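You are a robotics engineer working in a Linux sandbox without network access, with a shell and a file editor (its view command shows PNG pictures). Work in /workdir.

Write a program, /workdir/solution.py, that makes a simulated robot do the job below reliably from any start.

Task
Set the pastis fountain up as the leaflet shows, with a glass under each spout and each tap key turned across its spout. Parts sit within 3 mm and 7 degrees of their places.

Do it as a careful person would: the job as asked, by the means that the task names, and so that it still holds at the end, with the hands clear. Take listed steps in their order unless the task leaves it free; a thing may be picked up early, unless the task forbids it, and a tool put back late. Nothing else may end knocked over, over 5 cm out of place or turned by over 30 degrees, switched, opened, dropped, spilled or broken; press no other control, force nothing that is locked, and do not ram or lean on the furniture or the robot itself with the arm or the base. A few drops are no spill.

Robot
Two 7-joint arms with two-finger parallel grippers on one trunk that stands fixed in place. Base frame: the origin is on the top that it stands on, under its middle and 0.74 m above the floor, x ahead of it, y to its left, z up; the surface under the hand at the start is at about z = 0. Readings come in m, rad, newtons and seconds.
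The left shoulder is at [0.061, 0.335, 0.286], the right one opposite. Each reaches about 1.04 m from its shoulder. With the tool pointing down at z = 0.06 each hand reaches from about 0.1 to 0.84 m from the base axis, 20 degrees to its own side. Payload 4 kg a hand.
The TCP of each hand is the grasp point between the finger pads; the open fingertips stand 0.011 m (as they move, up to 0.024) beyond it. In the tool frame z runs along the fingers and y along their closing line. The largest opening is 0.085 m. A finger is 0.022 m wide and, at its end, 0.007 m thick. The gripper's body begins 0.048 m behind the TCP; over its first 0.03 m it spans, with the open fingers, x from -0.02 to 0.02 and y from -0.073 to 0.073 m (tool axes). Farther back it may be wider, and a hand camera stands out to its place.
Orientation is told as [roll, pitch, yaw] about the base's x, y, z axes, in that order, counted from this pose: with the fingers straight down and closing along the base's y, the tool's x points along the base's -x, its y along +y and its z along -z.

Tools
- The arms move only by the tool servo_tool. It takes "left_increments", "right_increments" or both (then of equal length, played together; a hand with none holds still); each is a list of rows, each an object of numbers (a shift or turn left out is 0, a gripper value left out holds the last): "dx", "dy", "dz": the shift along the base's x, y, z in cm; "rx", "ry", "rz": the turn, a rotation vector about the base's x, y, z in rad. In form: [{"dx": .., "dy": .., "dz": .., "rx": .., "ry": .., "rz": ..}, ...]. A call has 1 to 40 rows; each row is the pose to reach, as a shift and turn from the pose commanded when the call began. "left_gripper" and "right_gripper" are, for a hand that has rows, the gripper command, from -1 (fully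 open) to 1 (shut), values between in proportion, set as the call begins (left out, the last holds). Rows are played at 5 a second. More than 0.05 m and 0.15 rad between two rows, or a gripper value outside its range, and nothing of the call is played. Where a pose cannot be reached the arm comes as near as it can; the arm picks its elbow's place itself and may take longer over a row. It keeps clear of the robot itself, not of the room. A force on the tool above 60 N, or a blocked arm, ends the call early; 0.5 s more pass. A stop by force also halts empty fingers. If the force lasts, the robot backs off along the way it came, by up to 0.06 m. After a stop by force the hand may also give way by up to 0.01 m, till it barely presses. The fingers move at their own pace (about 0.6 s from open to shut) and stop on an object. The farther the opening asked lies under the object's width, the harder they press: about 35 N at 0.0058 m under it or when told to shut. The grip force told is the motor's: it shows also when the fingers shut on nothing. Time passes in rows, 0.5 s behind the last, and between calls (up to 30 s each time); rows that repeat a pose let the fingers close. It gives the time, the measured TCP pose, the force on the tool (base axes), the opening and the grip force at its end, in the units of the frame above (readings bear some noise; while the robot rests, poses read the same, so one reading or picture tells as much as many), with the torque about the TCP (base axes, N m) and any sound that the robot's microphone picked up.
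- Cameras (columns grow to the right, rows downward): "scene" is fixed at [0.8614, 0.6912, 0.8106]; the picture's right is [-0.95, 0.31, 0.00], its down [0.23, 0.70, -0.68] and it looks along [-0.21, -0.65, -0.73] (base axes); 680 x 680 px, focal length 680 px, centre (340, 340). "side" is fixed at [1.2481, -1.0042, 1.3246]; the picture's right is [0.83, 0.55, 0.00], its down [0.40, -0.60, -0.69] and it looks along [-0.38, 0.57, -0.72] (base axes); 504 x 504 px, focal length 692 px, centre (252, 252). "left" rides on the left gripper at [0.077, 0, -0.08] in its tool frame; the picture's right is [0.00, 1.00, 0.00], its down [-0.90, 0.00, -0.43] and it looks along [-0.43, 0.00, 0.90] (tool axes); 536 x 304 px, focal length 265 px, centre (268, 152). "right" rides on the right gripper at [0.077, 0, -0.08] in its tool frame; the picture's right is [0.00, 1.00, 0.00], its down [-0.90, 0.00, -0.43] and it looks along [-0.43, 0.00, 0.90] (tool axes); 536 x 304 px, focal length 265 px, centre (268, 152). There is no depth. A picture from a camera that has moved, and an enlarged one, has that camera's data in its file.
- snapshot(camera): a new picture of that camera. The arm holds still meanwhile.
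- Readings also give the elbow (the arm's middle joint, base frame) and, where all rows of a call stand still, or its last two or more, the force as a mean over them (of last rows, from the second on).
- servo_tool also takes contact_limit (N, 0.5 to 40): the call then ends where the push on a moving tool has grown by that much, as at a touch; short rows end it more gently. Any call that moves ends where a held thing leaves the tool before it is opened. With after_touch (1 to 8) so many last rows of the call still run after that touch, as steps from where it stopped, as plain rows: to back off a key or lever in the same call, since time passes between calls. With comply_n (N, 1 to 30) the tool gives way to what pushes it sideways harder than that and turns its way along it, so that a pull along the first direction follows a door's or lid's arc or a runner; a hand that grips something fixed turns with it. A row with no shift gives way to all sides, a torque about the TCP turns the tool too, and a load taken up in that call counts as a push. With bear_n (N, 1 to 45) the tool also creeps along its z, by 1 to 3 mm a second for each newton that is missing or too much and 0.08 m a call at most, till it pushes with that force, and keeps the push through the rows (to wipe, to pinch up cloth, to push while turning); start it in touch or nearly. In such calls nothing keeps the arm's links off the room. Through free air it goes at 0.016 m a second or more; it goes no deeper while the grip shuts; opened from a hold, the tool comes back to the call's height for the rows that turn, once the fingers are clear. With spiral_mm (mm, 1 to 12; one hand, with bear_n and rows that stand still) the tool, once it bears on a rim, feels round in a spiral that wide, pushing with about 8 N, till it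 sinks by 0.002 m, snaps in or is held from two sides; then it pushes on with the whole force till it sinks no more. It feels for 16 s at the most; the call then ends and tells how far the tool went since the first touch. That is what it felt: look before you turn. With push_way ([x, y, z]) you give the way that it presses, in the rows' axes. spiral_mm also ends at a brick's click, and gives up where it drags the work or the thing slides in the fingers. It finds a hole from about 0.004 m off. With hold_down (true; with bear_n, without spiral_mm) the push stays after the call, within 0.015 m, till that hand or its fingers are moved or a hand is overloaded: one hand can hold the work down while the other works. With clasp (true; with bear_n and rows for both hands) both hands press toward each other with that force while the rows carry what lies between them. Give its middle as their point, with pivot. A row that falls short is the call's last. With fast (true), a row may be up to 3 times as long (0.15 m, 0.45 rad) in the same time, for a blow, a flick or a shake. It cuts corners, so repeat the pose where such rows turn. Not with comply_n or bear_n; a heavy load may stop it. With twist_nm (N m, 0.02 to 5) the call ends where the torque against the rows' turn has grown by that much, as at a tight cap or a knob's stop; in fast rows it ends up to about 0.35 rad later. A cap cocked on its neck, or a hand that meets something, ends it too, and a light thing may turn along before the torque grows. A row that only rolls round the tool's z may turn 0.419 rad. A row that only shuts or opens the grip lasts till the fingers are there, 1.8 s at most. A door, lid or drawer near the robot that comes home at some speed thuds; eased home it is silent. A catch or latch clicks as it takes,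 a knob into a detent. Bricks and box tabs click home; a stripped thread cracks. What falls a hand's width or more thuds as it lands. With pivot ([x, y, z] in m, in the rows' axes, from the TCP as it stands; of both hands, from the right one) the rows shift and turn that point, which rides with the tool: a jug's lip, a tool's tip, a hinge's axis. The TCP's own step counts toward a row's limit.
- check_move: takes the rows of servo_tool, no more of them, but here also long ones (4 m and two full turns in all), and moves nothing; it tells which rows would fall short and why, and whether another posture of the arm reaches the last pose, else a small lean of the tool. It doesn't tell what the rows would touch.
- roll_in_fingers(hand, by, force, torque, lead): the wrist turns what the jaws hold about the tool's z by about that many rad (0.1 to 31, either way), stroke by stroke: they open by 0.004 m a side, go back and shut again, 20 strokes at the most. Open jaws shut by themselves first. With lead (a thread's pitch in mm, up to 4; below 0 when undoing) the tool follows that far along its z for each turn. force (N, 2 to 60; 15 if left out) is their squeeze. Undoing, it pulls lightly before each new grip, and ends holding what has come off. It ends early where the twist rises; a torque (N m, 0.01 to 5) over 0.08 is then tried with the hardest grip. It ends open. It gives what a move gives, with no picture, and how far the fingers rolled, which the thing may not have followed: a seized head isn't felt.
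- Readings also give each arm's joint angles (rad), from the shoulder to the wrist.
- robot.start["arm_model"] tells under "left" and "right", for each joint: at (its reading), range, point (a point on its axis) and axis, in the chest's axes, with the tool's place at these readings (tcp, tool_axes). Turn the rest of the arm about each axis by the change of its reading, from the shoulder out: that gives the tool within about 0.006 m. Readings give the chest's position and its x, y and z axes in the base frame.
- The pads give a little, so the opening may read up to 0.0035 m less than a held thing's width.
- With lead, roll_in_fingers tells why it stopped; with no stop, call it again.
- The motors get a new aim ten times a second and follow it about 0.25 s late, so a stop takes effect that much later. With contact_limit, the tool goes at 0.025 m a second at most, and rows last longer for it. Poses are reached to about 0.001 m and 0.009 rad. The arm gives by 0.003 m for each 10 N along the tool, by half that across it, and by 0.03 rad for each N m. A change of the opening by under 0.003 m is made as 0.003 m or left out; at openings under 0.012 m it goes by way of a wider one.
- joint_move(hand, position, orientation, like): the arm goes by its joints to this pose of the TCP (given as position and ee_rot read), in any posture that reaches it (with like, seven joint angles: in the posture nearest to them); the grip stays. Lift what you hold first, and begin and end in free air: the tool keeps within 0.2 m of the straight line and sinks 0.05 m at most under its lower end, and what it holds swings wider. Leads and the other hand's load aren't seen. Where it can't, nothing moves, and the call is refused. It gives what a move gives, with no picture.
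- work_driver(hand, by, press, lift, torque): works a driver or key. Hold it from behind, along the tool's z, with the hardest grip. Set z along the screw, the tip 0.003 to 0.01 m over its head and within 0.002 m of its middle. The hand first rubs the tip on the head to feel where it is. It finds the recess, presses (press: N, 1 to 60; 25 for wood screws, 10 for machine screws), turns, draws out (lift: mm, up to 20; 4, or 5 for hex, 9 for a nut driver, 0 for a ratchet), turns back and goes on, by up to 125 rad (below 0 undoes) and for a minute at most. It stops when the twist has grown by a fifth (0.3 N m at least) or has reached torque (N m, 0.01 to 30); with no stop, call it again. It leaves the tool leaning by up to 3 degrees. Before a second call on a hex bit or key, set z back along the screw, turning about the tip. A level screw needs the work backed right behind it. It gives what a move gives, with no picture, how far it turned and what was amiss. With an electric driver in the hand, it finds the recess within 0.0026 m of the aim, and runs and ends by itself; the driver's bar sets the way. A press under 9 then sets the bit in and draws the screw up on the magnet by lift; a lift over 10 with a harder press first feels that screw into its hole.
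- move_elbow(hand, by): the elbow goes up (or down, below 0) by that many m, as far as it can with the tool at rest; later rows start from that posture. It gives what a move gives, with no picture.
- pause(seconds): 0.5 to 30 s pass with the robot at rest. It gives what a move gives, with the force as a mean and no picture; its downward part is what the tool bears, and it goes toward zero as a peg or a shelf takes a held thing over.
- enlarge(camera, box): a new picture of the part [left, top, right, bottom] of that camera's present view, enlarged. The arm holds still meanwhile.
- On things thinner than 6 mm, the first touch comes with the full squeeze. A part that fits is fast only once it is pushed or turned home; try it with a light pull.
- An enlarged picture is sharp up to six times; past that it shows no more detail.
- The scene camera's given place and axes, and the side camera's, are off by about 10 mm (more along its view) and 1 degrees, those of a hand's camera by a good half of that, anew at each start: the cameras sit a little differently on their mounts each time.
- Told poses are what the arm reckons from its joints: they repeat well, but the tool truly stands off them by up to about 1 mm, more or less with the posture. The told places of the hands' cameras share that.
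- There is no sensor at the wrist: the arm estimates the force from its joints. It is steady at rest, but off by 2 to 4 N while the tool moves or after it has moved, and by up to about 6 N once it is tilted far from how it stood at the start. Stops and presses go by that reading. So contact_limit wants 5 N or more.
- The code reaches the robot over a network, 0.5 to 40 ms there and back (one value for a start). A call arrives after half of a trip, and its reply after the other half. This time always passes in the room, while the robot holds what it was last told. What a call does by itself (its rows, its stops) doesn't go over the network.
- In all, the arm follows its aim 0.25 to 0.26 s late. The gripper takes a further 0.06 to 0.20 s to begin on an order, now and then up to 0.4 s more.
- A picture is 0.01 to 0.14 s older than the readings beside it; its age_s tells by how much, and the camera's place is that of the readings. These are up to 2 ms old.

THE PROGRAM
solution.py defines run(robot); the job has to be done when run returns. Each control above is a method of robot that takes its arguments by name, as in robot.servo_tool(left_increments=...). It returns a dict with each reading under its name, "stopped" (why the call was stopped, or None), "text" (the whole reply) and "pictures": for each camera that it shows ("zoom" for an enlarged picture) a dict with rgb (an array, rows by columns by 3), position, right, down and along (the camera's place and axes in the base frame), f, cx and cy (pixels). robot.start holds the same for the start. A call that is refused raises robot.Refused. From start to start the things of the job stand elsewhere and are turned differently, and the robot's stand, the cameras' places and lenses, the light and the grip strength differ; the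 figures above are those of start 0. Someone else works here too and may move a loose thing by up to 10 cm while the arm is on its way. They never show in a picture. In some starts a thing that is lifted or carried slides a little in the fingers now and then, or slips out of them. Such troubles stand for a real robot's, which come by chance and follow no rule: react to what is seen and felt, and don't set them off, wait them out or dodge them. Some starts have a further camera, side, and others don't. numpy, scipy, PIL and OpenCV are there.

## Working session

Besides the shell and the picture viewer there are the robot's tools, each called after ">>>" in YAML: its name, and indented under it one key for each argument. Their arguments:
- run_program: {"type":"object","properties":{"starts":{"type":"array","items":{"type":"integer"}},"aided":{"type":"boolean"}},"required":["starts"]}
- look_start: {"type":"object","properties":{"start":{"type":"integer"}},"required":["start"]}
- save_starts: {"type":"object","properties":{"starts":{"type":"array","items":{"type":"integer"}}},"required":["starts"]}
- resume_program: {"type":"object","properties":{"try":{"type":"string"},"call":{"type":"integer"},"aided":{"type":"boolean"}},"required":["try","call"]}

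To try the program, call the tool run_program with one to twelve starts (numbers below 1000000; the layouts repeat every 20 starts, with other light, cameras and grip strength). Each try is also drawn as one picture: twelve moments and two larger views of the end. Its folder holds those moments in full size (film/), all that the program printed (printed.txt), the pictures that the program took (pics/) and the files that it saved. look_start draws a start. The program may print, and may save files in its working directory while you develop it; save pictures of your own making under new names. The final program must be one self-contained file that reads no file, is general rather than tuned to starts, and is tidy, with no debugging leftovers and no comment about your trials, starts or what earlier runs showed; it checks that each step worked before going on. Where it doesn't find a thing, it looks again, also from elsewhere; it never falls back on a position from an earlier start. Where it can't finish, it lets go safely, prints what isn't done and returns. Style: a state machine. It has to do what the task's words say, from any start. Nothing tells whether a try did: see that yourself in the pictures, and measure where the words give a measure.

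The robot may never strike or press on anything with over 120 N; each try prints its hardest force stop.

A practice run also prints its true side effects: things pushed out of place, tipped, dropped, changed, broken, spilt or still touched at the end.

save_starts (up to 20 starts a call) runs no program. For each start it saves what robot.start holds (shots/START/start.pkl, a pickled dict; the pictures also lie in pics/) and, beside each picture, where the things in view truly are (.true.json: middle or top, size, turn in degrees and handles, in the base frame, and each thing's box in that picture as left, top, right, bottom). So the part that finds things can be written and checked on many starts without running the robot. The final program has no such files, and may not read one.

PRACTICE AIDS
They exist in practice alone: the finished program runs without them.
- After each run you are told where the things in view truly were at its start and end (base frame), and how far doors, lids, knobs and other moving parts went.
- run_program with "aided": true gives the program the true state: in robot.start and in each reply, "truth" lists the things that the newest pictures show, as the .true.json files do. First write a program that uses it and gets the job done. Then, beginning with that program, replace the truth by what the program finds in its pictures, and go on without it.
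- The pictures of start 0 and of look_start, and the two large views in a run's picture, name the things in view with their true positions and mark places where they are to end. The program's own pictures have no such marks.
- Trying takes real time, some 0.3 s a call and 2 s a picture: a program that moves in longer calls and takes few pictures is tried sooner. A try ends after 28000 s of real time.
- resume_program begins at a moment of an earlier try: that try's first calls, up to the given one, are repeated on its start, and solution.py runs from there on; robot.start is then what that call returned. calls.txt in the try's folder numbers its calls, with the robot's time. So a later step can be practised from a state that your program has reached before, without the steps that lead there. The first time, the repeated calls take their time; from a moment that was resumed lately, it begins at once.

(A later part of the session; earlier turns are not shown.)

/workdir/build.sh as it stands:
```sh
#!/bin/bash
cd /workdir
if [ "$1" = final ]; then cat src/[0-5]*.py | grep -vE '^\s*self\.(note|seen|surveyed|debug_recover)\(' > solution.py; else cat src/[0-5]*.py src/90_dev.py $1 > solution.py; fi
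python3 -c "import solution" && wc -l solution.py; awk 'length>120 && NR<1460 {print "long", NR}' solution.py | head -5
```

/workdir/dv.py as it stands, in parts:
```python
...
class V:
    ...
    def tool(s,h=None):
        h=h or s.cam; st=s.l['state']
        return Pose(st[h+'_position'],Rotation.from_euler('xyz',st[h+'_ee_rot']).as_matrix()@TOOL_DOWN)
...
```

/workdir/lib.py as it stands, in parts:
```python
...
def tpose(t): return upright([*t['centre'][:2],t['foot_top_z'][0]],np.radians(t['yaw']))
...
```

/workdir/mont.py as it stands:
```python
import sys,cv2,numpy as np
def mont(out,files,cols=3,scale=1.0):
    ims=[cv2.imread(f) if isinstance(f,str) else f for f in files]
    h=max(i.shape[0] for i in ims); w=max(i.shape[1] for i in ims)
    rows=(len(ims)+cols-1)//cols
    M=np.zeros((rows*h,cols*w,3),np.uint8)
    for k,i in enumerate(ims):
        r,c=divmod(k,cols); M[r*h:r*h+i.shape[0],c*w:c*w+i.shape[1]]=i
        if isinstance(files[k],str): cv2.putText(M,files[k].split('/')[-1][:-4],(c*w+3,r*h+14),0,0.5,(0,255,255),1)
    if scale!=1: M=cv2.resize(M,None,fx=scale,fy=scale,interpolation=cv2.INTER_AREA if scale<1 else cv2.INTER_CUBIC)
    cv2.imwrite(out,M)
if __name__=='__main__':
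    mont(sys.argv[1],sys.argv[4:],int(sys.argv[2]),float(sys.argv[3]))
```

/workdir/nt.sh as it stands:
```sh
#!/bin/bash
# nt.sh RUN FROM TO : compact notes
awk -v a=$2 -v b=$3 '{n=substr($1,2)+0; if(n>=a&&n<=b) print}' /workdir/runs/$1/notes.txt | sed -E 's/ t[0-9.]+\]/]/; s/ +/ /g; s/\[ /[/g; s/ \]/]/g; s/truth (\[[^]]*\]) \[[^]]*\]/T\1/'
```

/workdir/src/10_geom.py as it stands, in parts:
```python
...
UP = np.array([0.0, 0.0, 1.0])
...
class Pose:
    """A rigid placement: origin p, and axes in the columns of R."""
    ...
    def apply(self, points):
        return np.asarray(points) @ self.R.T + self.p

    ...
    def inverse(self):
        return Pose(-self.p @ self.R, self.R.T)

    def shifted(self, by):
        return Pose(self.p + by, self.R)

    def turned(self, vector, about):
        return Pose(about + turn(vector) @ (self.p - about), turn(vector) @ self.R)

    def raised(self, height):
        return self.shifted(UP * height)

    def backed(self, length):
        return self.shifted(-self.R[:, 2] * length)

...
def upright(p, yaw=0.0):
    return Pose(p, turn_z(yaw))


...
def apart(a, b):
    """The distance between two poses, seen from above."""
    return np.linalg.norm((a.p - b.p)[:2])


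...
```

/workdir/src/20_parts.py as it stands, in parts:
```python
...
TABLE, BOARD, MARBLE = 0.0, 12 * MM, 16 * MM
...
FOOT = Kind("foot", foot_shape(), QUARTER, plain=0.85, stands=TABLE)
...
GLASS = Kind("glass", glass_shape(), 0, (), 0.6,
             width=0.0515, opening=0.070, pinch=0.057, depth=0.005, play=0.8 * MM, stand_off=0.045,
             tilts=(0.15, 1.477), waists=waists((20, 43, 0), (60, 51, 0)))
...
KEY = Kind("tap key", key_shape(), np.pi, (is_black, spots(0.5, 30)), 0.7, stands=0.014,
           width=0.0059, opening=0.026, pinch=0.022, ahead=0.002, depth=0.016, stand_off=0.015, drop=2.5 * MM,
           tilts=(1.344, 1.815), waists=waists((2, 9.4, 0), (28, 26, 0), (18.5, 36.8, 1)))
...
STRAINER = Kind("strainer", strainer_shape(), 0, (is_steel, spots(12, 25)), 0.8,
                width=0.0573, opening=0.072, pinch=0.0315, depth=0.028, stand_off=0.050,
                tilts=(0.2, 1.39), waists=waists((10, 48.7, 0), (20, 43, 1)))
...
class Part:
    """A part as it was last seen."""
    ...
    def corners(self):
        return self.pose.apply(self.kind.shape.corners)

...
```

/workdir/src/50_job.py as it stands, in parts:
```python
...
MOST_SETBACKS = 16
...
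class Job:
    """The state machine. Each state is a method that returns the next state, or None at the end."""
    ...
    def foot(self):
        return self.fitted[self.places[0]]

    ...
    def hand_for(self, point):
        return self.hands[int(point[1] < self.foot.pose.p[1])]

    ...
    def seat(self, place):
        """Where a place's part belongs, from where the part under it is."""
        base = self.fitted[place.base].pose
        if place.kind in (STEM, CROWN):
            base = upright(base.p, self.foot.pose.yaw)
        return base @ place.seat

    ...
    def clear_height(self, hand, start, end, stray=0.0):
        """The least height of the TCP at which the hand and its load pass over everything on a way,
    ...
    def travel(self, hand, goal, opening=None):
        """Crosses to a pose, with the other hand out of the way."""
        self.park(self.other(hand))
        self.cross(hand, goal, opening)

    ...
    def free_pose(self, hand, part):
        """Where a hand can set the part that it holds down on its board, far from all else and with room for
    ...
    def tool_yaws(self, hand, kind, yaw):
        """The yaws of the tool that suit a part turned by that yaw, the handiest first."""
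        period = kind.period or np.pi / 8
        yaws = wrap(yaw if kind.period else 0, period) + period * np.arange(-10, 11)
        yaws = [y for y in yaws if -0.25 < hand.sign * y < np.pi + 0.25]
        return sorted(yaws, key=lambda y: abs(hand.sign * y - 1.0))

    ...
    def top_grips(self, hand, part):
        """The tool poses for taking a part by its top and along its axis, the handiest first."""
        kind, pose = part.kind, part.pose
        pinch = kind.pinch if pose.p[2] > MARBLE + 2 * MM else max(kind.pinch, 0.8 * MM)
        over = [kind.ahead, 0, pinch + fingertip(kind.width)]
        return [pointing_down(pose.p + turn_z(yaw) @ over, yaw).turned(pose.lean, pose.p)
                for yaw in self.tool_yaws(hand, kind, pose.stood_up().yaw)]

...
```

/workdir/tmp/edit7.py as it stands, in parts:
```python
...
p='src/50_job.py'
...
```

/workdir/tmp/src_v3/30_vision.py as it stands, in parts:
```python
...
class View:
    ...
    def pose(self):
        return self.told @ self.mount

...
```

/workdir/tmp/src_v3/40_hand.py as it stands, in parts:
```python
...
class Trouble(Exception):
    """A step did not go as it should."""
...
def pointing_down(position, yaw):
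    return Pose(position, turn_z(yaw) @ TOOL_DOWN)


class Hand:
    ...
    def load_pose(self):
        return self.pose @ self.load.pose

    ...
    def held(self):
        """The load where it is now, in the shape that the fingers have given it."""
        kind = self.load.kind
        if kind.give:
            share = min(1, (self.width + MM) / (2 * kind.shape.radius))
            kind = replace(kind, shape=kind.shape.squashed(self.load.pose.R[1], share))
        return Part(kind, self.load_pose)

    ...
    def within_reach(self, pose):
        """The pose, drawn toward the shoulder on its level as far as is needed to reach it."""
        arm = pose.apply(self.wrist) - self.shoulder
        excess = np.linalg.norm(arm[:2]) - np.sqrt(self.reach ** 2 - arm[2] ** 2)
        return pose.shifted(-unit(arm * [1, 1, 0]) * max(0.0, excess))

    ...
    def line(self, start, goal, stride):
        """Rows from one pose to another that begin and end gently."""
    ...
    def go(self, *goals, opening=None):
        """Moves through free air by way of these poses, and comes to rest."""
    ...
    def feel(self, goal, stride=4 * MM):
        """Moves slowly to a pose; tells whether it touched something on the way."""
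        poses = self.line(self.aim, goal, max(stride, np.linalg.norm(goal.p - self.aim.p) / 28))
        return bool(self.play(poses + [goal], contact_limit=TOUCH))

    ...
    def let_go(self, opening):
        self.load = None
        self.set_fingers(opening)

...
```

```bash
cd /workdir; cat > tmp/89_lay.py <<'E'

# dev: lays parts on their sides, to practise the hand-over
BUDGET = 1100; MOST_SETBACKS = 22
_carry = Job.carry
LAY = [(GLASS, 'left'), (GLASS, 'right'), (STRAINER, 'left'), (KEY, 'right')]
def carry(s):
    hand, kind = s.hand, s.hand.load.kind
    rng = np.random.default_rng(int(abs(s.foot.pose.p[0]) * 1e6) + s.robot.n + 5)
    if (kind, hand.side) in LAY and hand.aim.p[2] < 0.14 and s.part.pose.tilt < 0.1 and s.setbacks_at_grasp == s.setbacks and sum(p.kind is GLASS for p in s.loose if s.hand_for(p.middle) is hand) == 0:
        LAY.remove((kind, hand.side))
        spot = s.free_pose(hand, Part(kind, Pose()))
        down = upright(spot.p, 0) @ Pose(); tool = pointing_down(spot.p + UP * (hand.aim.p[2] - hand.load_pose.p[2]), hand.sign * 0.3 + rng.uniform(0, 1.2) * hand.sign)
        s.travel(hand, tool.raised(0.04))
        tilted = hand.aim.turned(hand.aim.R[:, 1] * -(1.15 if kind is STRAINER else 0.7), hand.aim.p)
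        if tilted.apply(hand.lens.p)[2] < hand.aim.turned(hand.aim.R[:, 1] * 0.7, hand.aim.p).apply(hand.lens.p)[2]:
            tilted = hand.aim.turned(hand.aim.R[:, 1] * (1.15 if kind is STRAINER else 0.7), hand.aim.p)
        hand.go(tilted)
        hand.feel(hand.aim.raised(BOARD + 0.002 - hand.held.corners[:, 2].min()))
        print('LAY', kind.name, s.robot.n)
        load = hand.load; hand.let_go(0.085); hand.go(hand.aim.backed(0.08)); hand.load = load
        hand.load_width = 0.1
        raise Trouble('laid')
    return _carry(s)
carry.__name__ = 'carry'
Job.carry = carry
_run = run
def run(robot):
    import contextlib
    with contextlib.redirect_stdout(io.StringIO()) as out: _run(robot)
    open('all.txt', 'w').write(out.getvalue())
    print('\n'.join(l for l in out.getvalue().split('\n') if not l.startswith(('  ', 'carry: laid'))))
E
./build.sh tmp/89_lay.py
```

```text
1720 solution.py
```

>>> run_program:
  starts: [127,128,129]

```text
start 127: the program ran to its end; ended at 736 s after 356 calls; force stops 0; side effects: none; picture: runs/046_start127/film.png
truly, at the start (base frame, m): fountain foot middle [0.566, 0.044, 0.021], turned 84.0 degrees; fountain stem middle [0.689, -0.162, 0.063], turned 91.0 degrees; pastis glass middle [0.445, 0.433, 0.049], turned 84.0 degrees; pastis glass middle [0.691, -0.34, 0.049], turned 91.0 degrees; pastis glass middle [0.69, -0.25, 0.049], turned 91.0 degrees; pastis glass middle [0.534, 0.423, 0.049], turned 84.0 degrees; tap crown middle [0.546, -0.201, 0.035], turned 91.0 degrees; tap key middle [0.654, 0.415, 0.033], turned 84.0 degrees; tap key middle [0.608, -0.336, 0.033], turned 91.0 degrees; tap key middle [0.548, -0.336, 0.033], turned 91.0 degrees; tap key middle [0.618,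 0.358, 0.033], turned 84.0 degrees; red seal middle [0.478, -0.327, 0.025], turned 91.0 degrees; glass globe middle [0.455, 0.296, 0.067], turned 84.0 degrees; ice strainer middle [0.562, 0.249, 0.033], turned 84.0 degrees; fountain lid middle [0.645, 0.284, 0.03], turned 84.0 degrees; dark fountain parts board middle [0.539, 0.332, 0.015], turned 84.0 degrees
truly, at the end (base frame, m): fountain foot middle [0.566, 0.044, 0.021], turned 84.0 degrees; fountain stem middle [0.566, 0.044, 0.071], turned 84.0 degrees; pastis glass middle [0.635, -0.195, 0.049], turned -103.0 degrees; pastis glass middle [0.504, -0.006, 0.053], turned 132.0 degrees; pastis glass middle [0.617, -0.019, 0.053], turned 91.0 degrees; pastis glass middle [0.516, 0.106, 0.053], turned 106.0 degrees; tap crown middle [0.547, -0.202, 0.035], turned 95.0 degrees; tap key middle [0.654, 0.415, 0.033], turned 84.0 degrees; tap key middle [0.608, -0.336, 0.033], turned 91.0 degrees; tap key middle [0.548, -0.336, 0.033], turned 91.0 degrees; tap key middle [0.618, 0.358, 0.033], turned 84.0 degrees; red seal middle [0.478, -0.327, 0.025], turned 91.0 degrees; glass globe middle [0.455, 0.296, 0.067], turned 84.0 degrees; ice strainer middle [0.562, 0.249, 0.033], turned 84.0 degrees; fountain lid middle [0.645, 0.284, 0.03], turned 84.0 degrees; dark fountain parts board middle [0.539, 0.332, 0.015], turned 84.0 degrees
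LAY glass 127
carry: the right hand did not get there: out of reach
LAY glass 201
carry: the left hand did not get there: out of reach
recover: the left hand did not get there: out of reach
recover: the left hand did not get there: out of reach
recover: the left hand did not get there: out of reach
recover: the left hand did not get there: out of reach
recover: the left hand did not get there: out of reach
recover: the left hand did not get there: out of reach
recover: the left hand did not get there: out of reach
recover: the left hand did not get there: out of reach
carry: the right hand did not get there: out of reach
line_up: the right hand did not get there: out of reach
line_up: the right hand did not get there: out of reach
line_up: the right hand did not get there: out of reach
line_up: the right hand did not get there: out of reach
line_up: the right hand did not get there: out of reach
line_up: the right hand did not get there: out of reach
line_up: the right hand did not get there: out of reach
line_up: the right hand did not get there: out of reach
Not done: glass, crown, tap key, tap key, tap key, tap key, seal, globe, strainer, lid

start 128: the program ran to its end; ended at 886 s after 409 calls; force stops 0; side effects: none; picture: runs/046_start128/film.png
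truly, at the start (base frame, m): fountain foot middle [0.606, 0.047, 0.021], turned 80.0 degrees; fountain stem middle [0.697, -0.151, 0.063], turned 89.0 degrees; pastis glass middle [0.486, 0.438, 0.049], turned 91.0 degrees; pastis glass middle [0.694, -0.329, 0.049], turned 89.0 degrees; pastis glass middle [0.695, -0.239, 0.049], turned 89.0 degrees; pastis glass middle [0.576, 0.44, 0.049], turned 91.0 degrees; tap crown middle [0.553, -0.186, 0.035], turned 89.0 degrees; tap key middle [0.696, 0.448, 0.033], turned 91.0 degrees; tap key middle [0.611, -0.322, 0.033], turned 89.0 degrees; tap key middle [0.551, -0.321, 0.033], turned 89.0 degrees; tap key middle [0.667, 0.387, 0.033], turned 91.0 degrees; red seal middle [0.481, -0.31, 0.025], turned 89.0 degrees; glass globe middle [0.514, 0.303, 0.067], turned 91.0 degrees; ice strainer middle [0.627, 0.271, 0.033], turned 91.0 degrees; fountain lid middle [0.704, 0.317, 0.03], turned 91.0 degrees; fountain leaflet middle [0.287, -0.134, 0.133], turned 80.0 degrees
truly, at the end (base frame, m): fountain foot middle [0.606, 0.047, 0.021], turned 80.0 degrees; fountain stem middle [0.606, 0.048, 0.071], turned 80.0 degrees; pastis glass middle [0.675, -0.196, 0.049], turned -81.0 degrees; pastis glass middle [0.54, 0.0, 0.053], turned 132.0 degrees; pastis glass middle [0.651, -0.018, 0.053], turned 89.0 degrees; pastis glass middle [0.56, 0.112, 0.053], turned 114.0 degrees; tap crown middle [0.553, -0.186, 0.035], turned 89.0 degrees; tap key middle [0.696, 0.448, 0.033], turned 91.0 degrees; tap key middle [0.611, -0.322, 0.033], turned 89.0 degrees; tap key middle [0.551, -0.321, 0.033], turned 89.0 degrees; tap key middle [0.667, 0.387, 0.033], turned 91.0 degrees; red seal middle [0.481, -0.31, 0.025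], turned 89.0 degrees; glass globe middle [0.514, 0.304, 0.067], turned 91.0 degrees; ice strainer middle [0.627, 0.271, 0.033], turned 91.0 degrees; fountain lid middle [0.704, 0.317, 0.03], turned 91.0 degrees; dark fountain parts board middle [0.593, 0.35, 0.015], turned 91.0 degrees
LAY glass 128
carry: the right hand did not get there: out of reach
LAY glass 186
carry: the right hand did not get there: out of reach
carry: the right hand did not get there: out of reach
carry: the right hand did not get there: out of reach
carry: the right hand did not get there: out of reach
carry: the right hand did not get there: out of reach
carry: the right hand did not get there: out of reach
carry: the right hand did not get there: out of reach
carry: the right hand did not get there: out of reach
carry: the right hand did not get there: out of reach
carry: the right hand did not get there: out of reach
carry: the right hand did not get there: out of reach
carry: the right hand did not get there: out of reach
carry: the right hand did not get there: out of reach
carry: the right hand did not get there: out of reach
carry: the right hand did not get there: out of reach
Not done: glass, crown, tap key, tap key, tap key, tap key, seal, globe, strainer, lid

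start 129: the program ran to its end; ended at 762 s after 348 calls; force stops 0; side effects: none; picture: runs/046_start129/film.png
truly, at the start (base frame, m): fountain foot middle [0.568, 0.049, 0.021], turned 87.0 degrees; fountain stem middle [0.687, -0.133, 0.063], turned 95.0 degrees; pastis glass middle [0.502, 0.431, 0.049], turned 87.0 degrees; pastis glass middle [0.702, -0.311, 0.049], turned 95.0 degrees; pastis glass middle [0.695, -0.221, 0.049], turned 95.0 degrees; pastis glass middle [0.592, 0.427, 0.049], turned 87.0 degrees; tap crown middle [0.548, -0.183, 0.035], turned 95.0 degrees; tap key middle [0.712, 0.426, 0.033], turned 87.0 degrees; tap key middle [0.619, -0.312, 0.033], turned 95.0 degrees; tap key middle [0.559, -0.317, 0.033], turned 95.0 degrees; tap key middle [0.679, 0.367, 0.033], turned 87.0 degrees; red seal middle [0.488, -0.313, 0.025], turned 95.0 degrees; glass globe middle [0.52, 0.295, 0.067], turned 87.0 degrees; ice strainer middle [0.63, 0.255, 0.033], turned 87.0 degrees; fountain lid middle [0.71, 0.295, 0.03], turned 87.0 degrees; fountain leaflet middle [0.295, -0.163, 0.133], turned 96.0 degrees
truly, at the end (base frame, m): fountain foot middle [0.568, 0.049, 0.021], turned 87.0 degrees; fountain stem middle [0.568, 0.049, 0.071], turned 87.0 degrees; pastis glass middle [0.515, 0.108, 0.053], turned 111.0 degrees; pastis glass middle [0.509, -0.005, 0.053], turned 141.0 degrees; pastis glass middle [0.622, -0.01, 0.053], turned 95.0 degrees; pastis glass middle [0.638, -0.171, 0.049], turned -29.0 degrees; tap crown middle [0.548, -0.182, 0.035], turned 97.0 degrees; tap key middle [0.712, 0.426, 0.033], turned 87.0 degrees; tap key middle [0.619, -0.312, 0.033], turned 95.0 degrees; tap key middle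 [0.559, -0.317, 0.033], turned 95.0 degrees; tap key middle [0.679, 0.367, 0.033], turned 87.0 degrees; red seal middle [0.488, -0.313, 0.025], turned 95.0 degrees; glass globe middle [0.52, 0.295, 0.067], turned 87.0 degrees; ice strainer middle [0.63, 0.255, 0.033], turned 87.0 degrees; fountain lid middle [0.71, 0.295, 0.03], turned 87.0 degrees; dark fountain parts board middle [0.602, 0.336, 0.015], turned 87.0 degrees
LAY glass 127
carry: the left hand did not get there: out of reach
recover: the left hand did not get there: out of reach
recover: the left hand did not get there: out of reach
recover: the left hand did not get there: out of reach
recover: the left hand did not get there: out of reach
recover: the left hand did not get there: out of reach
recover: the left hand did not get there: out of reach
recover: the left hand did not get there: out of reach
LAY glass 166
carry: the right hand did not get there: out of reach
descend: the glass is not where it was
carry: the right hand did not get there: out of reach
carry: the right hand did not get there: out of reach
carry: the right hand did not get there: out of reach
carry: the right hand did not get there: out of reach
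carry: the right hand did not get there: out of reach
carry: the right hand did not get there: out of reach
carry: the right hand did not get there: out of reach
carry: the right hand did not get there: out of reach
carry: the right hand did not get there: out of reach
Not done: glass, crown, tap key, tap key, tap key, tap key, seal, globe, strainer, lid
```

```bash
cd /workdir; cat > tmp/tr.py <<'E'
import pickle,numpy as np,sys
np.set_printoptions(precision=2,suppress=True,linewidth=200)
run,side,a,b=sys.argv[1],sys.argv[2],int(sys.argv[3]),int(sys.argv[4]); last=None
for n,name,r in pickle.load(open(f'/workdir/runs/{run}/trace.pkl','rb')):
    if a<=n<=b and side+'_position' in r:
        j=np.array(r[side+'_joint angles'])
        if last is None or np.abs(j-last).max()>0.12: print(n,np.array(r[side+'_position']),np.array(r[side+'_ee_rot']),j,(r['stopped'] or '')[:50]); last=j
E
grep -vE "at call" runs/046_start128/all.txt | cut -c1-260 | head -14; python3 tmp/tr.py 046_start128 right 120 260
```

```text
LAY glass 128
   |130| right hand out of reach, approached as far as the arm can: row 1 (row 1: joint 4 at its end (1 is at the shoulder); short by 0.012 m and 0.0 rad)
carry: the right hand did not get there: out of reach
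LAY glass 186
carry: laid
   |289| right hand out of reach, approached as far as the arm can: row 2 (row 2: joint 4 at its end (1 is at the shoulder); short by 0.023 m and 0.0 rad)
carry: the right hand did not get there: out of reach
   |291| right hand out of reach, approached as far as the arm can: row 6 (row 6: joint 4 at its end (1 is at the shoulder); short by 0.023 m and 0.0 rad)
carry: the right hand did not get there: out of reach
   |293| right hand out of reach, approached as far as the arm can: row 6 (row 6: joint 4 at its end (1 is at the shoulder); short by 0.023 m and 0.0 rad)
carry: the right hand did not get there: out of reach
   |318| right hand out of reach, approached as far as the arm can: row 19 (row 19: joint 4 at its end (1 is at the shoulder); short by 0.023 m and 0.0 rad)
carry: the right hand did not get there: out of reach
   |320| right hand out of reach, approached as far as the arm can: row 6 (row 6: joint 4 at its end (1 is at the shoulder); short by 0.023 m and 0.0 rad)
121 [ 0.69 -0.33  0.09] [ 0.    0.   -1.18] [-0.31  1.11 -0.84  1.    0.77  1.3   1.57] 
126 [ 0.68 -0.19  0.13] [-0.   -0.   -0.97] [-0.1   1.07 -0.9   0.96  0.78  1.4   1.56] 
127 [ 0.68 -0.19  0.13] [-0.01  0.7  -0.97] [-0.06  1.46 -1.09  0.08  0.46  2.    2.  ] 
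132 [ 0.67 -0.22  0.12] [-0.    0.7  -0.97] [-0.18  1.42 -1.08  0.31  0.43  1.9   1.98] 
133 [ 0.48 -0.42  0.32] [ 0.   0.  -0.8] [-0.94  0.55 -1.24  1.46  0.52  1.49  2.06] 
155 [ 0.57 -0.23  0.3 ] [-0.   0.  -0.5] [-0.3   0.75 -1.13  1.16  0.66  1.6   1.97] 
157 [ 0.62 -0.21  0.3 ] [ 0.   -0.01 -2.  ] [-0.07  0.77 -0.74  0.9   0.49  1.62  0.67] 
159 [ 0.43 -0.27  0.15] [ 0.  -0.  -2.2] [-0.41  0.48 -0.77  1.98  0.45  0.85  0.33] 
161 [ 0.43 -0.27  0.15] [ 0.  -0.  -0.6] [-0.63  0.69 -1.2   1.97  0.77  1.03  1.61] 
163 [ 0.68 -0.2   0.17] [-0.   0.  -2.2] [-0.03  0.97 -0.64  0.92  0.53  1.39  0.46] 
165 [ 0.68 -0.2   0.17] [-0.   0.  -0.6] [-0.1   1.05 -0.95  0.9   0.79  1.48  1.95] 
167 [ 0.48 -0.41  0.32] [ 0.01  0.   -0.8 ] [-0.94  0.53 -1.2   1.47  0.49  1.48  2.08] 
200 [ 0.67 -0.18  0.11] [-0.    0.   -0.95] [-0.08  1.07 -0.83  1.02  0.73  1.31  1.57] 
209 [ 0.62 -0.16  0.13] [ 0.   -0.01 -2.67] [ 0.06  0.87 -0.5   1.2   0.41  1.18 -0.1 ] 
210 [ 0.57 -0.12  0.15] [ 0.   -0.    1.57] [ 0.38  0.69  0.    1.37 -0.    1.08 -1.95] 
212 [ 0.57 -0.12  0.15] [ 0.01 -0.74  1.57] [-0.3   0.8  -0.48  1.6  -0.55  0.85 -1.24] 
220 [ 0.57 -0.19  0.22] [ 0.   -0.73  1.57] [-0.41  0.68 -0.45  1.51 -0.52  1.1  -1.26] 
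223 [ 0.54 -0.25  0.25] [ 0.   -0.    2.65] [-0.1   0.51 -0.41  1.42  0.21  1.26 -0.82] 
224 [ 0.49 -0.39  0.3 ] [ 0.01 -0.   -1.31] [-0.78  0.48 -1.02  1.48  0.41  1.4   1.58] 
225 [ 0.48 -0.41  0.32] [ 0.  -0.  -0.8] [-0.93  0.52 -1.19  1.47  0.48  1.47  2.08] 
240 [ 0.61 -0.1   0.32] [-0.01  0.   -0.  ] [ 0.08  0.89 -1.09  0.74  0.79  1.8   2.4 ] 
243 [ 0.48 -0.41  0.32] [ 0.  -0.  -0.8] [-0.93  0.52 -1.17  1.47  0.48  1.46  2.09] 
```

```bash
cd /workdir; python3 tmp/tr.py 046_start128 right 260 300; ./nt.sh 046_start128 260 295 | cut -c1-150; echo; grep -vE "at call" runs/046_start127/all.txt | cut -c1-230 | sed -n '4,9p;24,30p'; python3 tmp/tr.py 046_start127 left 195 225; echo;  grep -vE "at call" runs/046_start129/all.txt | cut -c1-230 | sed -n '1,5p;18,28p'
```

```text
260 [ 0.48 -0.41  0.32] [ 0.   0.  -0.8] [-0.93  0.53 -1.19  1.47  0.49  1.47  2.08] 
275 [ 0.54 -0.05  0.31] [-0.51 -0.01 -2.41] [ 0.04  0.85 -0.71  0.82  0.01  1.7   0.15] 
276 [0.57 0.11 0.31] [-0.74 -0.   -3.14] [ 0.11  0.74 -0.67  1.18 -0.24  0.93 -0.44] 
278 [0.57 0.17 0.25] [-0.74 -0.01 -3.14] [ 0.23  0.85 -0.62  1.16 -0.21  0.81 -0.45] 
283 [0.54 0.11 0.28] [-0.   -0.    3.14] [ 0.7   0.98 -0.22  0.36  0.18  1.8  -0.79] 
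288 [0.64 0.02 0.22] [ 0.    0.   -1.18] [ 0.48  1.1  -0.41  0.35  0.36  1.72  1.35] 
289 [0.66 0.03 0.22] [ 0.    0.   -1.17] [ 0.54  1.23 -0.38  0.02  0.38  1.89  1.42] 
290 [0.63 0.01 0.26] [ 0.    0.   -1.17] [ 0.49  1.03 -0.33  0.35  0.28  1.77  1.36] 
291 [0.65 0.03 0.22] [ 0.01 -0.01 -1.18] [ 0.54  1.22 -0.27  0.06  0.27  1.87  1.41] 
292 [0.63 0.01 0.26] [ 0.01 -0.   -1.18] [ 0.51  1.02 -0.21  0.37  0.19  1.76  1.38] 
293 [0.66 0.03 0.22] [ 0.    0.01 -1.18] [ 0.54  1.22 -0.16  0.04  0.15  1.88  1.41] 
294 [0.63 0.01 0.26] [ 0.    0.01 -1.18] [ 0.51  1.02 -0.17  0.35  0.14  1.76  1.39] 
295 [ 0.67 -0.19  0.22] [ 0.   -0.   -3.07] [ 0.27  0.85  0.13  0.83 -0.1   1.47 -0.11] 
296 [ 0.67 -0.2   0.12] [ 0.   -0.01 -3.13] [ 0.27  0.93  0.13  1.   -0.11  1.23 -0.14] 
300 [ 0.5  -0.39  0.3 ] [ 0.    0.   -1.04] [-0.4   0.36 -0.37  1.48  0.13  1.33  2.12] 
[263] approach glass glass True
[264] examine glass 0.87 [0.63 0.3948 0.0308] -96.2 t84.7
[267] examine glass 0.89 [0.6302 0.3943 0.0308] -96.5 t84.7
[284] load glass 0.98 [0.542 0.1134 0.2075] -0.4 t0.3 moved [1.75 -0.05 -0.5] [0.1 -0.2 -0.]
[289] recover at [0.6552 0.029 0.2191] 0.0508 17.9
[291] recover at [0.6548 0.0296 0.2192] 0.0508 18.2
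[293] recover at [0.6552 0.0294 0.218] 0.0508 18.1

   |129| the right upper arm leant on something, up to 25 N
carry: the right hand did not get there: out of reach
   |130| the right upper arm leant on something, up to 25 N
   |131| the right upper arm leant on something, up to 24 N
LAY glass 201
   |203| left hand out of reach, approached as far as the arm can: row 3 (row 3: joint 6 at its end (1 is at the shoulder); short by 0.024 m and 0.0 rad)
recover: the left hand did not get there: out of reach
   |219| left hand out of reach, approached as far as the arm can: row 1 (row 1: joint 6 at its end (1 is at the shoulder); short by 0.015 m and 0.0 rad)
recover: the left hand did not get there: out of reach
   |274| right hand out of reach, approached as far as the arm can: row 2 (row 2: joint 4 at its end (1 is at the shoulder); short by 0.005 m and 0.0 rad)
carry: the right hand did not get there: out of reach
   |276| right hand out of reach, approached as far as the arm can: row 5 (row 5: joint 4 at its end (1 is at the shoulder); short by 0.005 m and 0.0 rad)
   |278| right hand out of reach, approached as far as the arm can: row 1 (row 1: joint 4 at its end (1 is at the shoulder); short by 0.005 m and 0.0 rad)
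195 [0.45 0.43 0.09] [0.   0.   1.18] [-0.59  0.58 -0.46  1.96  0.39  0.69  1.86] 
199 [0.54 0.4  0.13] [-0.   -0.    0.51] [-0.55  0.69 -0.64  1.63  0.47  0.97  2.38] 
200 [0.54 0.4  0.13] [0.   0.7  0.52] [-0.46  1.19 -0.63  0.79  0.26  1.91  2.62] 
203 [0.57 0.42 0.13] [0.   0.7  0.52] [-0.33  1.25 -0.24  0.52  0.01  2.05  2.8 ] 
221 [0.53 0.31 0.3 ] [ 0.01 -0.    0.5 ] [-0.12  0.41 -0.24  1.37  0.1   1.37  2.52] 
223 [0.58 0.3  0.3 ] [ 0. -0.  2.] [ 0.11  0.53  0.09  1.16 -0.05  1.45  1.11] 
225 [0.53 0.42 0.16] [ 0.  -0.   2.2] [-0.1   0.55  0.14  1.61 -0.08  0.99  1.2 ] 

LAY glass 127
   |129| left hand out of reach, approached as far as the arm can: row 1 (row 1: joint 6 at its end (1 is at the shoulder); short by 0.004 m and 0.017 rad)
carry: the left hand did not get there: out of reach
   |131| left hand out of reach, approached as far as the arm can: row 2 (row 2: joint 6 at its end (1 is at the shoulder); short by 0.017 m and 0.017 rad)
recover: the left hand did not get there: out of reach
   |165| right hand out of reach, approached as far as the arm can: row 7 (row 7: joint 6 at its end (1 is at the shoulder); short by 0.0 m and 0.07 rad)
LAY glass 166
   |168| right hand out of reach, approached as far as the arm can: row 1 (row 1: joint 6 at its end (1 is at the shoulder); short by 0.01 m and 0.0 rad)
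   |168| the right upper arm leant on something, up to 11 N
carry: the right hand did not get there: out of reach
   |169| the right upper arm leant on something, up to 11 N
   |170| the right upper arm leant on something, up to 11 N
descend: the glass is not where it was
   |282| right hand out of reach, approached as far as the arm can: row 2 (row 2: joint 4 at its end (1 is at the shoulder); short by 0.01 m and 0.0 rad)
carry: the right hand did not get there: out of reach
   |284| right hand out of reach, approached as far as the arm can: row 6 (row 6: joint 4 at its end (1 is at the shoulder); short by 0.009 m and 0.0 rad)
```

```bash
cd /workdir; cat > tmp/reach.py <<'E'
from lib import *
class R: pass
for s in range(60,80):
    st=pickle.load(open(f'shots/{s}/start.pkl','rb')); r=R(); r.start=st
    j=Job(r)
    t=[t for t in json.load(open(f'shots/{s}/pics/000_scene.true.json'))['things'] if t['name']=='fountain foot'][0]
    j.fitted[j.places[0]]=Part(FOOT,tpose(t)); line=[]
    for place in j.places[1:]:
        kind=place.kind; seat=j.seat(place)
        for hand in j.hands:
            hand.width=kind.width
            grip=j.top_grips(hand,Part(kind,upright([0,0,0.05])))[0]
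            hand.load=Part(kind,grip.inverse()@upright([0,0,0.05]))
            b=pointing_down(seat.p,j.tool_yaws(hand,kind,seat.yaw)[0]); c=b
            b=b.shifted(-b.R[:,0]*kind.stand_off); b.p[2]=j.clear_height(hand,b.p,seat.p)
            c=c.raised(b.p[2]-c.p[2])
            ex=[apart(hand.within_reach(q),q)*1000 for q in (b,c)]
            if max(ex)>0: line.append(f'{hand.side[0]}:{kind.name}@{(seat.p-j.foot.pose.p)[:2].round(2)}z{b.p[2]:.2f} {ex[0]:.0f}/{ex[1]:.0f}')
        j.fitted[place]=Part(kind,seat)
    print(s,t['centre'][:2],line)
print(hand.reach,hand.wrist,hand.shoulder)
E
python3 tmp/reach.py
```

```text
60 [0.583, 0.046] ['r:glass@[0.06 0.05]z0.22 35/44', 'r:tap key@[0.05 0.04]z0.20 17/17', 'r:strainer@[0. 0.]z0.32 0/8', 'r:lid@[0. 0.]z0.33 2/12']
61 [0.583, 0.038] ['r:glass@[0.05 0.06]z0.22 28/37', 'r:tap key@[0.04 0.04]z0.20 14/11', 'r:strainer@[0. 0.]z0.32 0/3', 'r:lid@[0. 0.]z0.33 0/7']
62 [0.575, 0.05] ['r:glass@[0.06 0.06]z0.22 28/39', 'r:tap key@[0.04 0.04]z0.20 14/12', 'r:strainer@[0. 0.]z0.32 0/3', 'r:lid@[0. 0.]z0.33 0/8']
63 [0.577, 0.043] ['r:glass@[0.06 0.05]z0.22 22/32', 'r:tap key@[0.05 0.04]z0.20 6/5', 'r:lid@[0. 0.]z0.33 0/0']
64 [0.609, 0.053] ['l:glass@[ 0.06 -0.05]z0.22 6/10', 'r:glass@[ 0.06 -0.05]z0.21 2/6', 'r:glass@[0.05 0.06]z0.22 58/67', 'r:tap key@[0.04 0.04]z0.20 44/41', 'r:globe@[0. 0.]z0.29 6/19', 'r:strainer@[0. 0.]z0.32 24/33', 'r:lid@[0. 0.]z0.33 28/37']
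65 [0.572, 0.052] ['r:glass@[0.05 0.06]z0.22 24/36', 'r:tap key@[0.04 0.05]z0.20 13/9', 'r:strainer@[0. 0.]z0.32 0/2', 'r:lid@[0. 0.]z0.33 0/6']
66 [0.554, 0.041] ['r:glass@[0.06 0.06]z0.22 1/12']
67 [0.566, 0.044] ['r:glass@[0.06 0.05]z0.22 19/28', 'r:tap key@[0.05 0.04]z0.20 2/2']
68 [0.606, 0.047] ['l:glass@[ 0.05 -0.07]z0.22 0/4', 'r:glass@[0.07 0.05]z0.22 55/63', 'r:tap key@[0.05 0.03]z0.20 36/36', 'r:globe@[0. 0.]z0.29 0/12', 'r:strainer@[0. 0.]z0.32 18/27', 'r:lid@[0. 0.]z0.33 22/31']
69 [0.568, 0.049] ['r:glass@[0.06 0.05]z0.22 23/33', 'r:tap key@[0.04 0.04]z0.20 8/7', 'r:lid@[0. 0.]z0.33 0/2']
70 [0.577, 0.036] ['r:glass@[0.06 0.06]z0.22 22/32', 'r:tap key@[0.04 0.04]z0.20 8/5', 'r:lid@[0. 0.]z0.33 0/1']
71 [0.571, 0.034] ['r:glass@[0.06 0.06]z0.22 17/26', 'r:tap key@[0.04 0.04]z0.20 2/0']
72 [0.608, 0.056] ['l:glass@[ 0.06 -0.05]z0.22 2/5', 'r:glass@[ 0.06 -0.05]z0.21 4/7', 'r:glass@[0.05 0.06]z0.22 58/68', 'r:tap key@[0.04 0.04]z0.20 45/42', 'r:globe@[0. 0.]z0.29 6/19', 'r:strainer@[0. 0.]z0.32 25/34', 'r:lid@[0. 0.]z0.33 29/38']
73 [0.575, 0.057] ['r:glass@[0.06 0.05]z0.22 34/44', 'r:tap key@[0.05 0.04]z0.20 17/17', 'r:strainer@[0. 0.]z0.32 0/8', 'r:lid@[0. 0.]z0.33 2/12']
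74 [0.601, 0.048] ['l:glass@[ 0.06 -0.06]z0.22 0/4', 'r:glass@[0.06 0.06]z0.22 49/58', 'r:tap key@[0.04 0.04]z0.20 34/31', 'r:globe@[0. 0.]z0.29 0/9', 'r:strainer@[0. 0.]z0.32 14/23', 'r:lid@[0. 0.]z0.33 19/28']
75 [0.579, 0.043] ['r:glass@[0.06 0.05]z0.22 30/39', 'r:tap key@[0.05 0.04]z0.20 13/12', 'r:strainer@[0. 0.]z0.32 0/3', 'r:lid@[0. 0.]z0.33 0/7']
76 [0.565, 0.04] ['r:glass@[0.06 0.05]z0.22 16/26', 'r:tap key@[0.04 0.04]z0.20 0/0']
77 [0.564, 0.032] ['r:glass@[0.06 0.06]z0.22 10/19']
78 [0.584, 0.036] ['r:glass@[0.05 0.06]z0.22 28/37', 'r:tap key@[0.04 0.04]z0.20 14/11', 'r:strainer@[0. 0.]z0.32 0/3', 'r:lid@[0. 0.]z0.33 0/7']
79 [0.579, 0.055] ['r:glass@[0.06 0.05]z0.22 35/46', 'r:tap key@[0.05 0.04]z0.20 20/19', 'r:strainer@[0. 0.]z0.32 0/10', 'r:lid@[0. 0.]z0.33 4/14']
0.7272959883046097 [-0.     -0.     -0.3095] [ 0.0572 -0.3347  0.2857]
```

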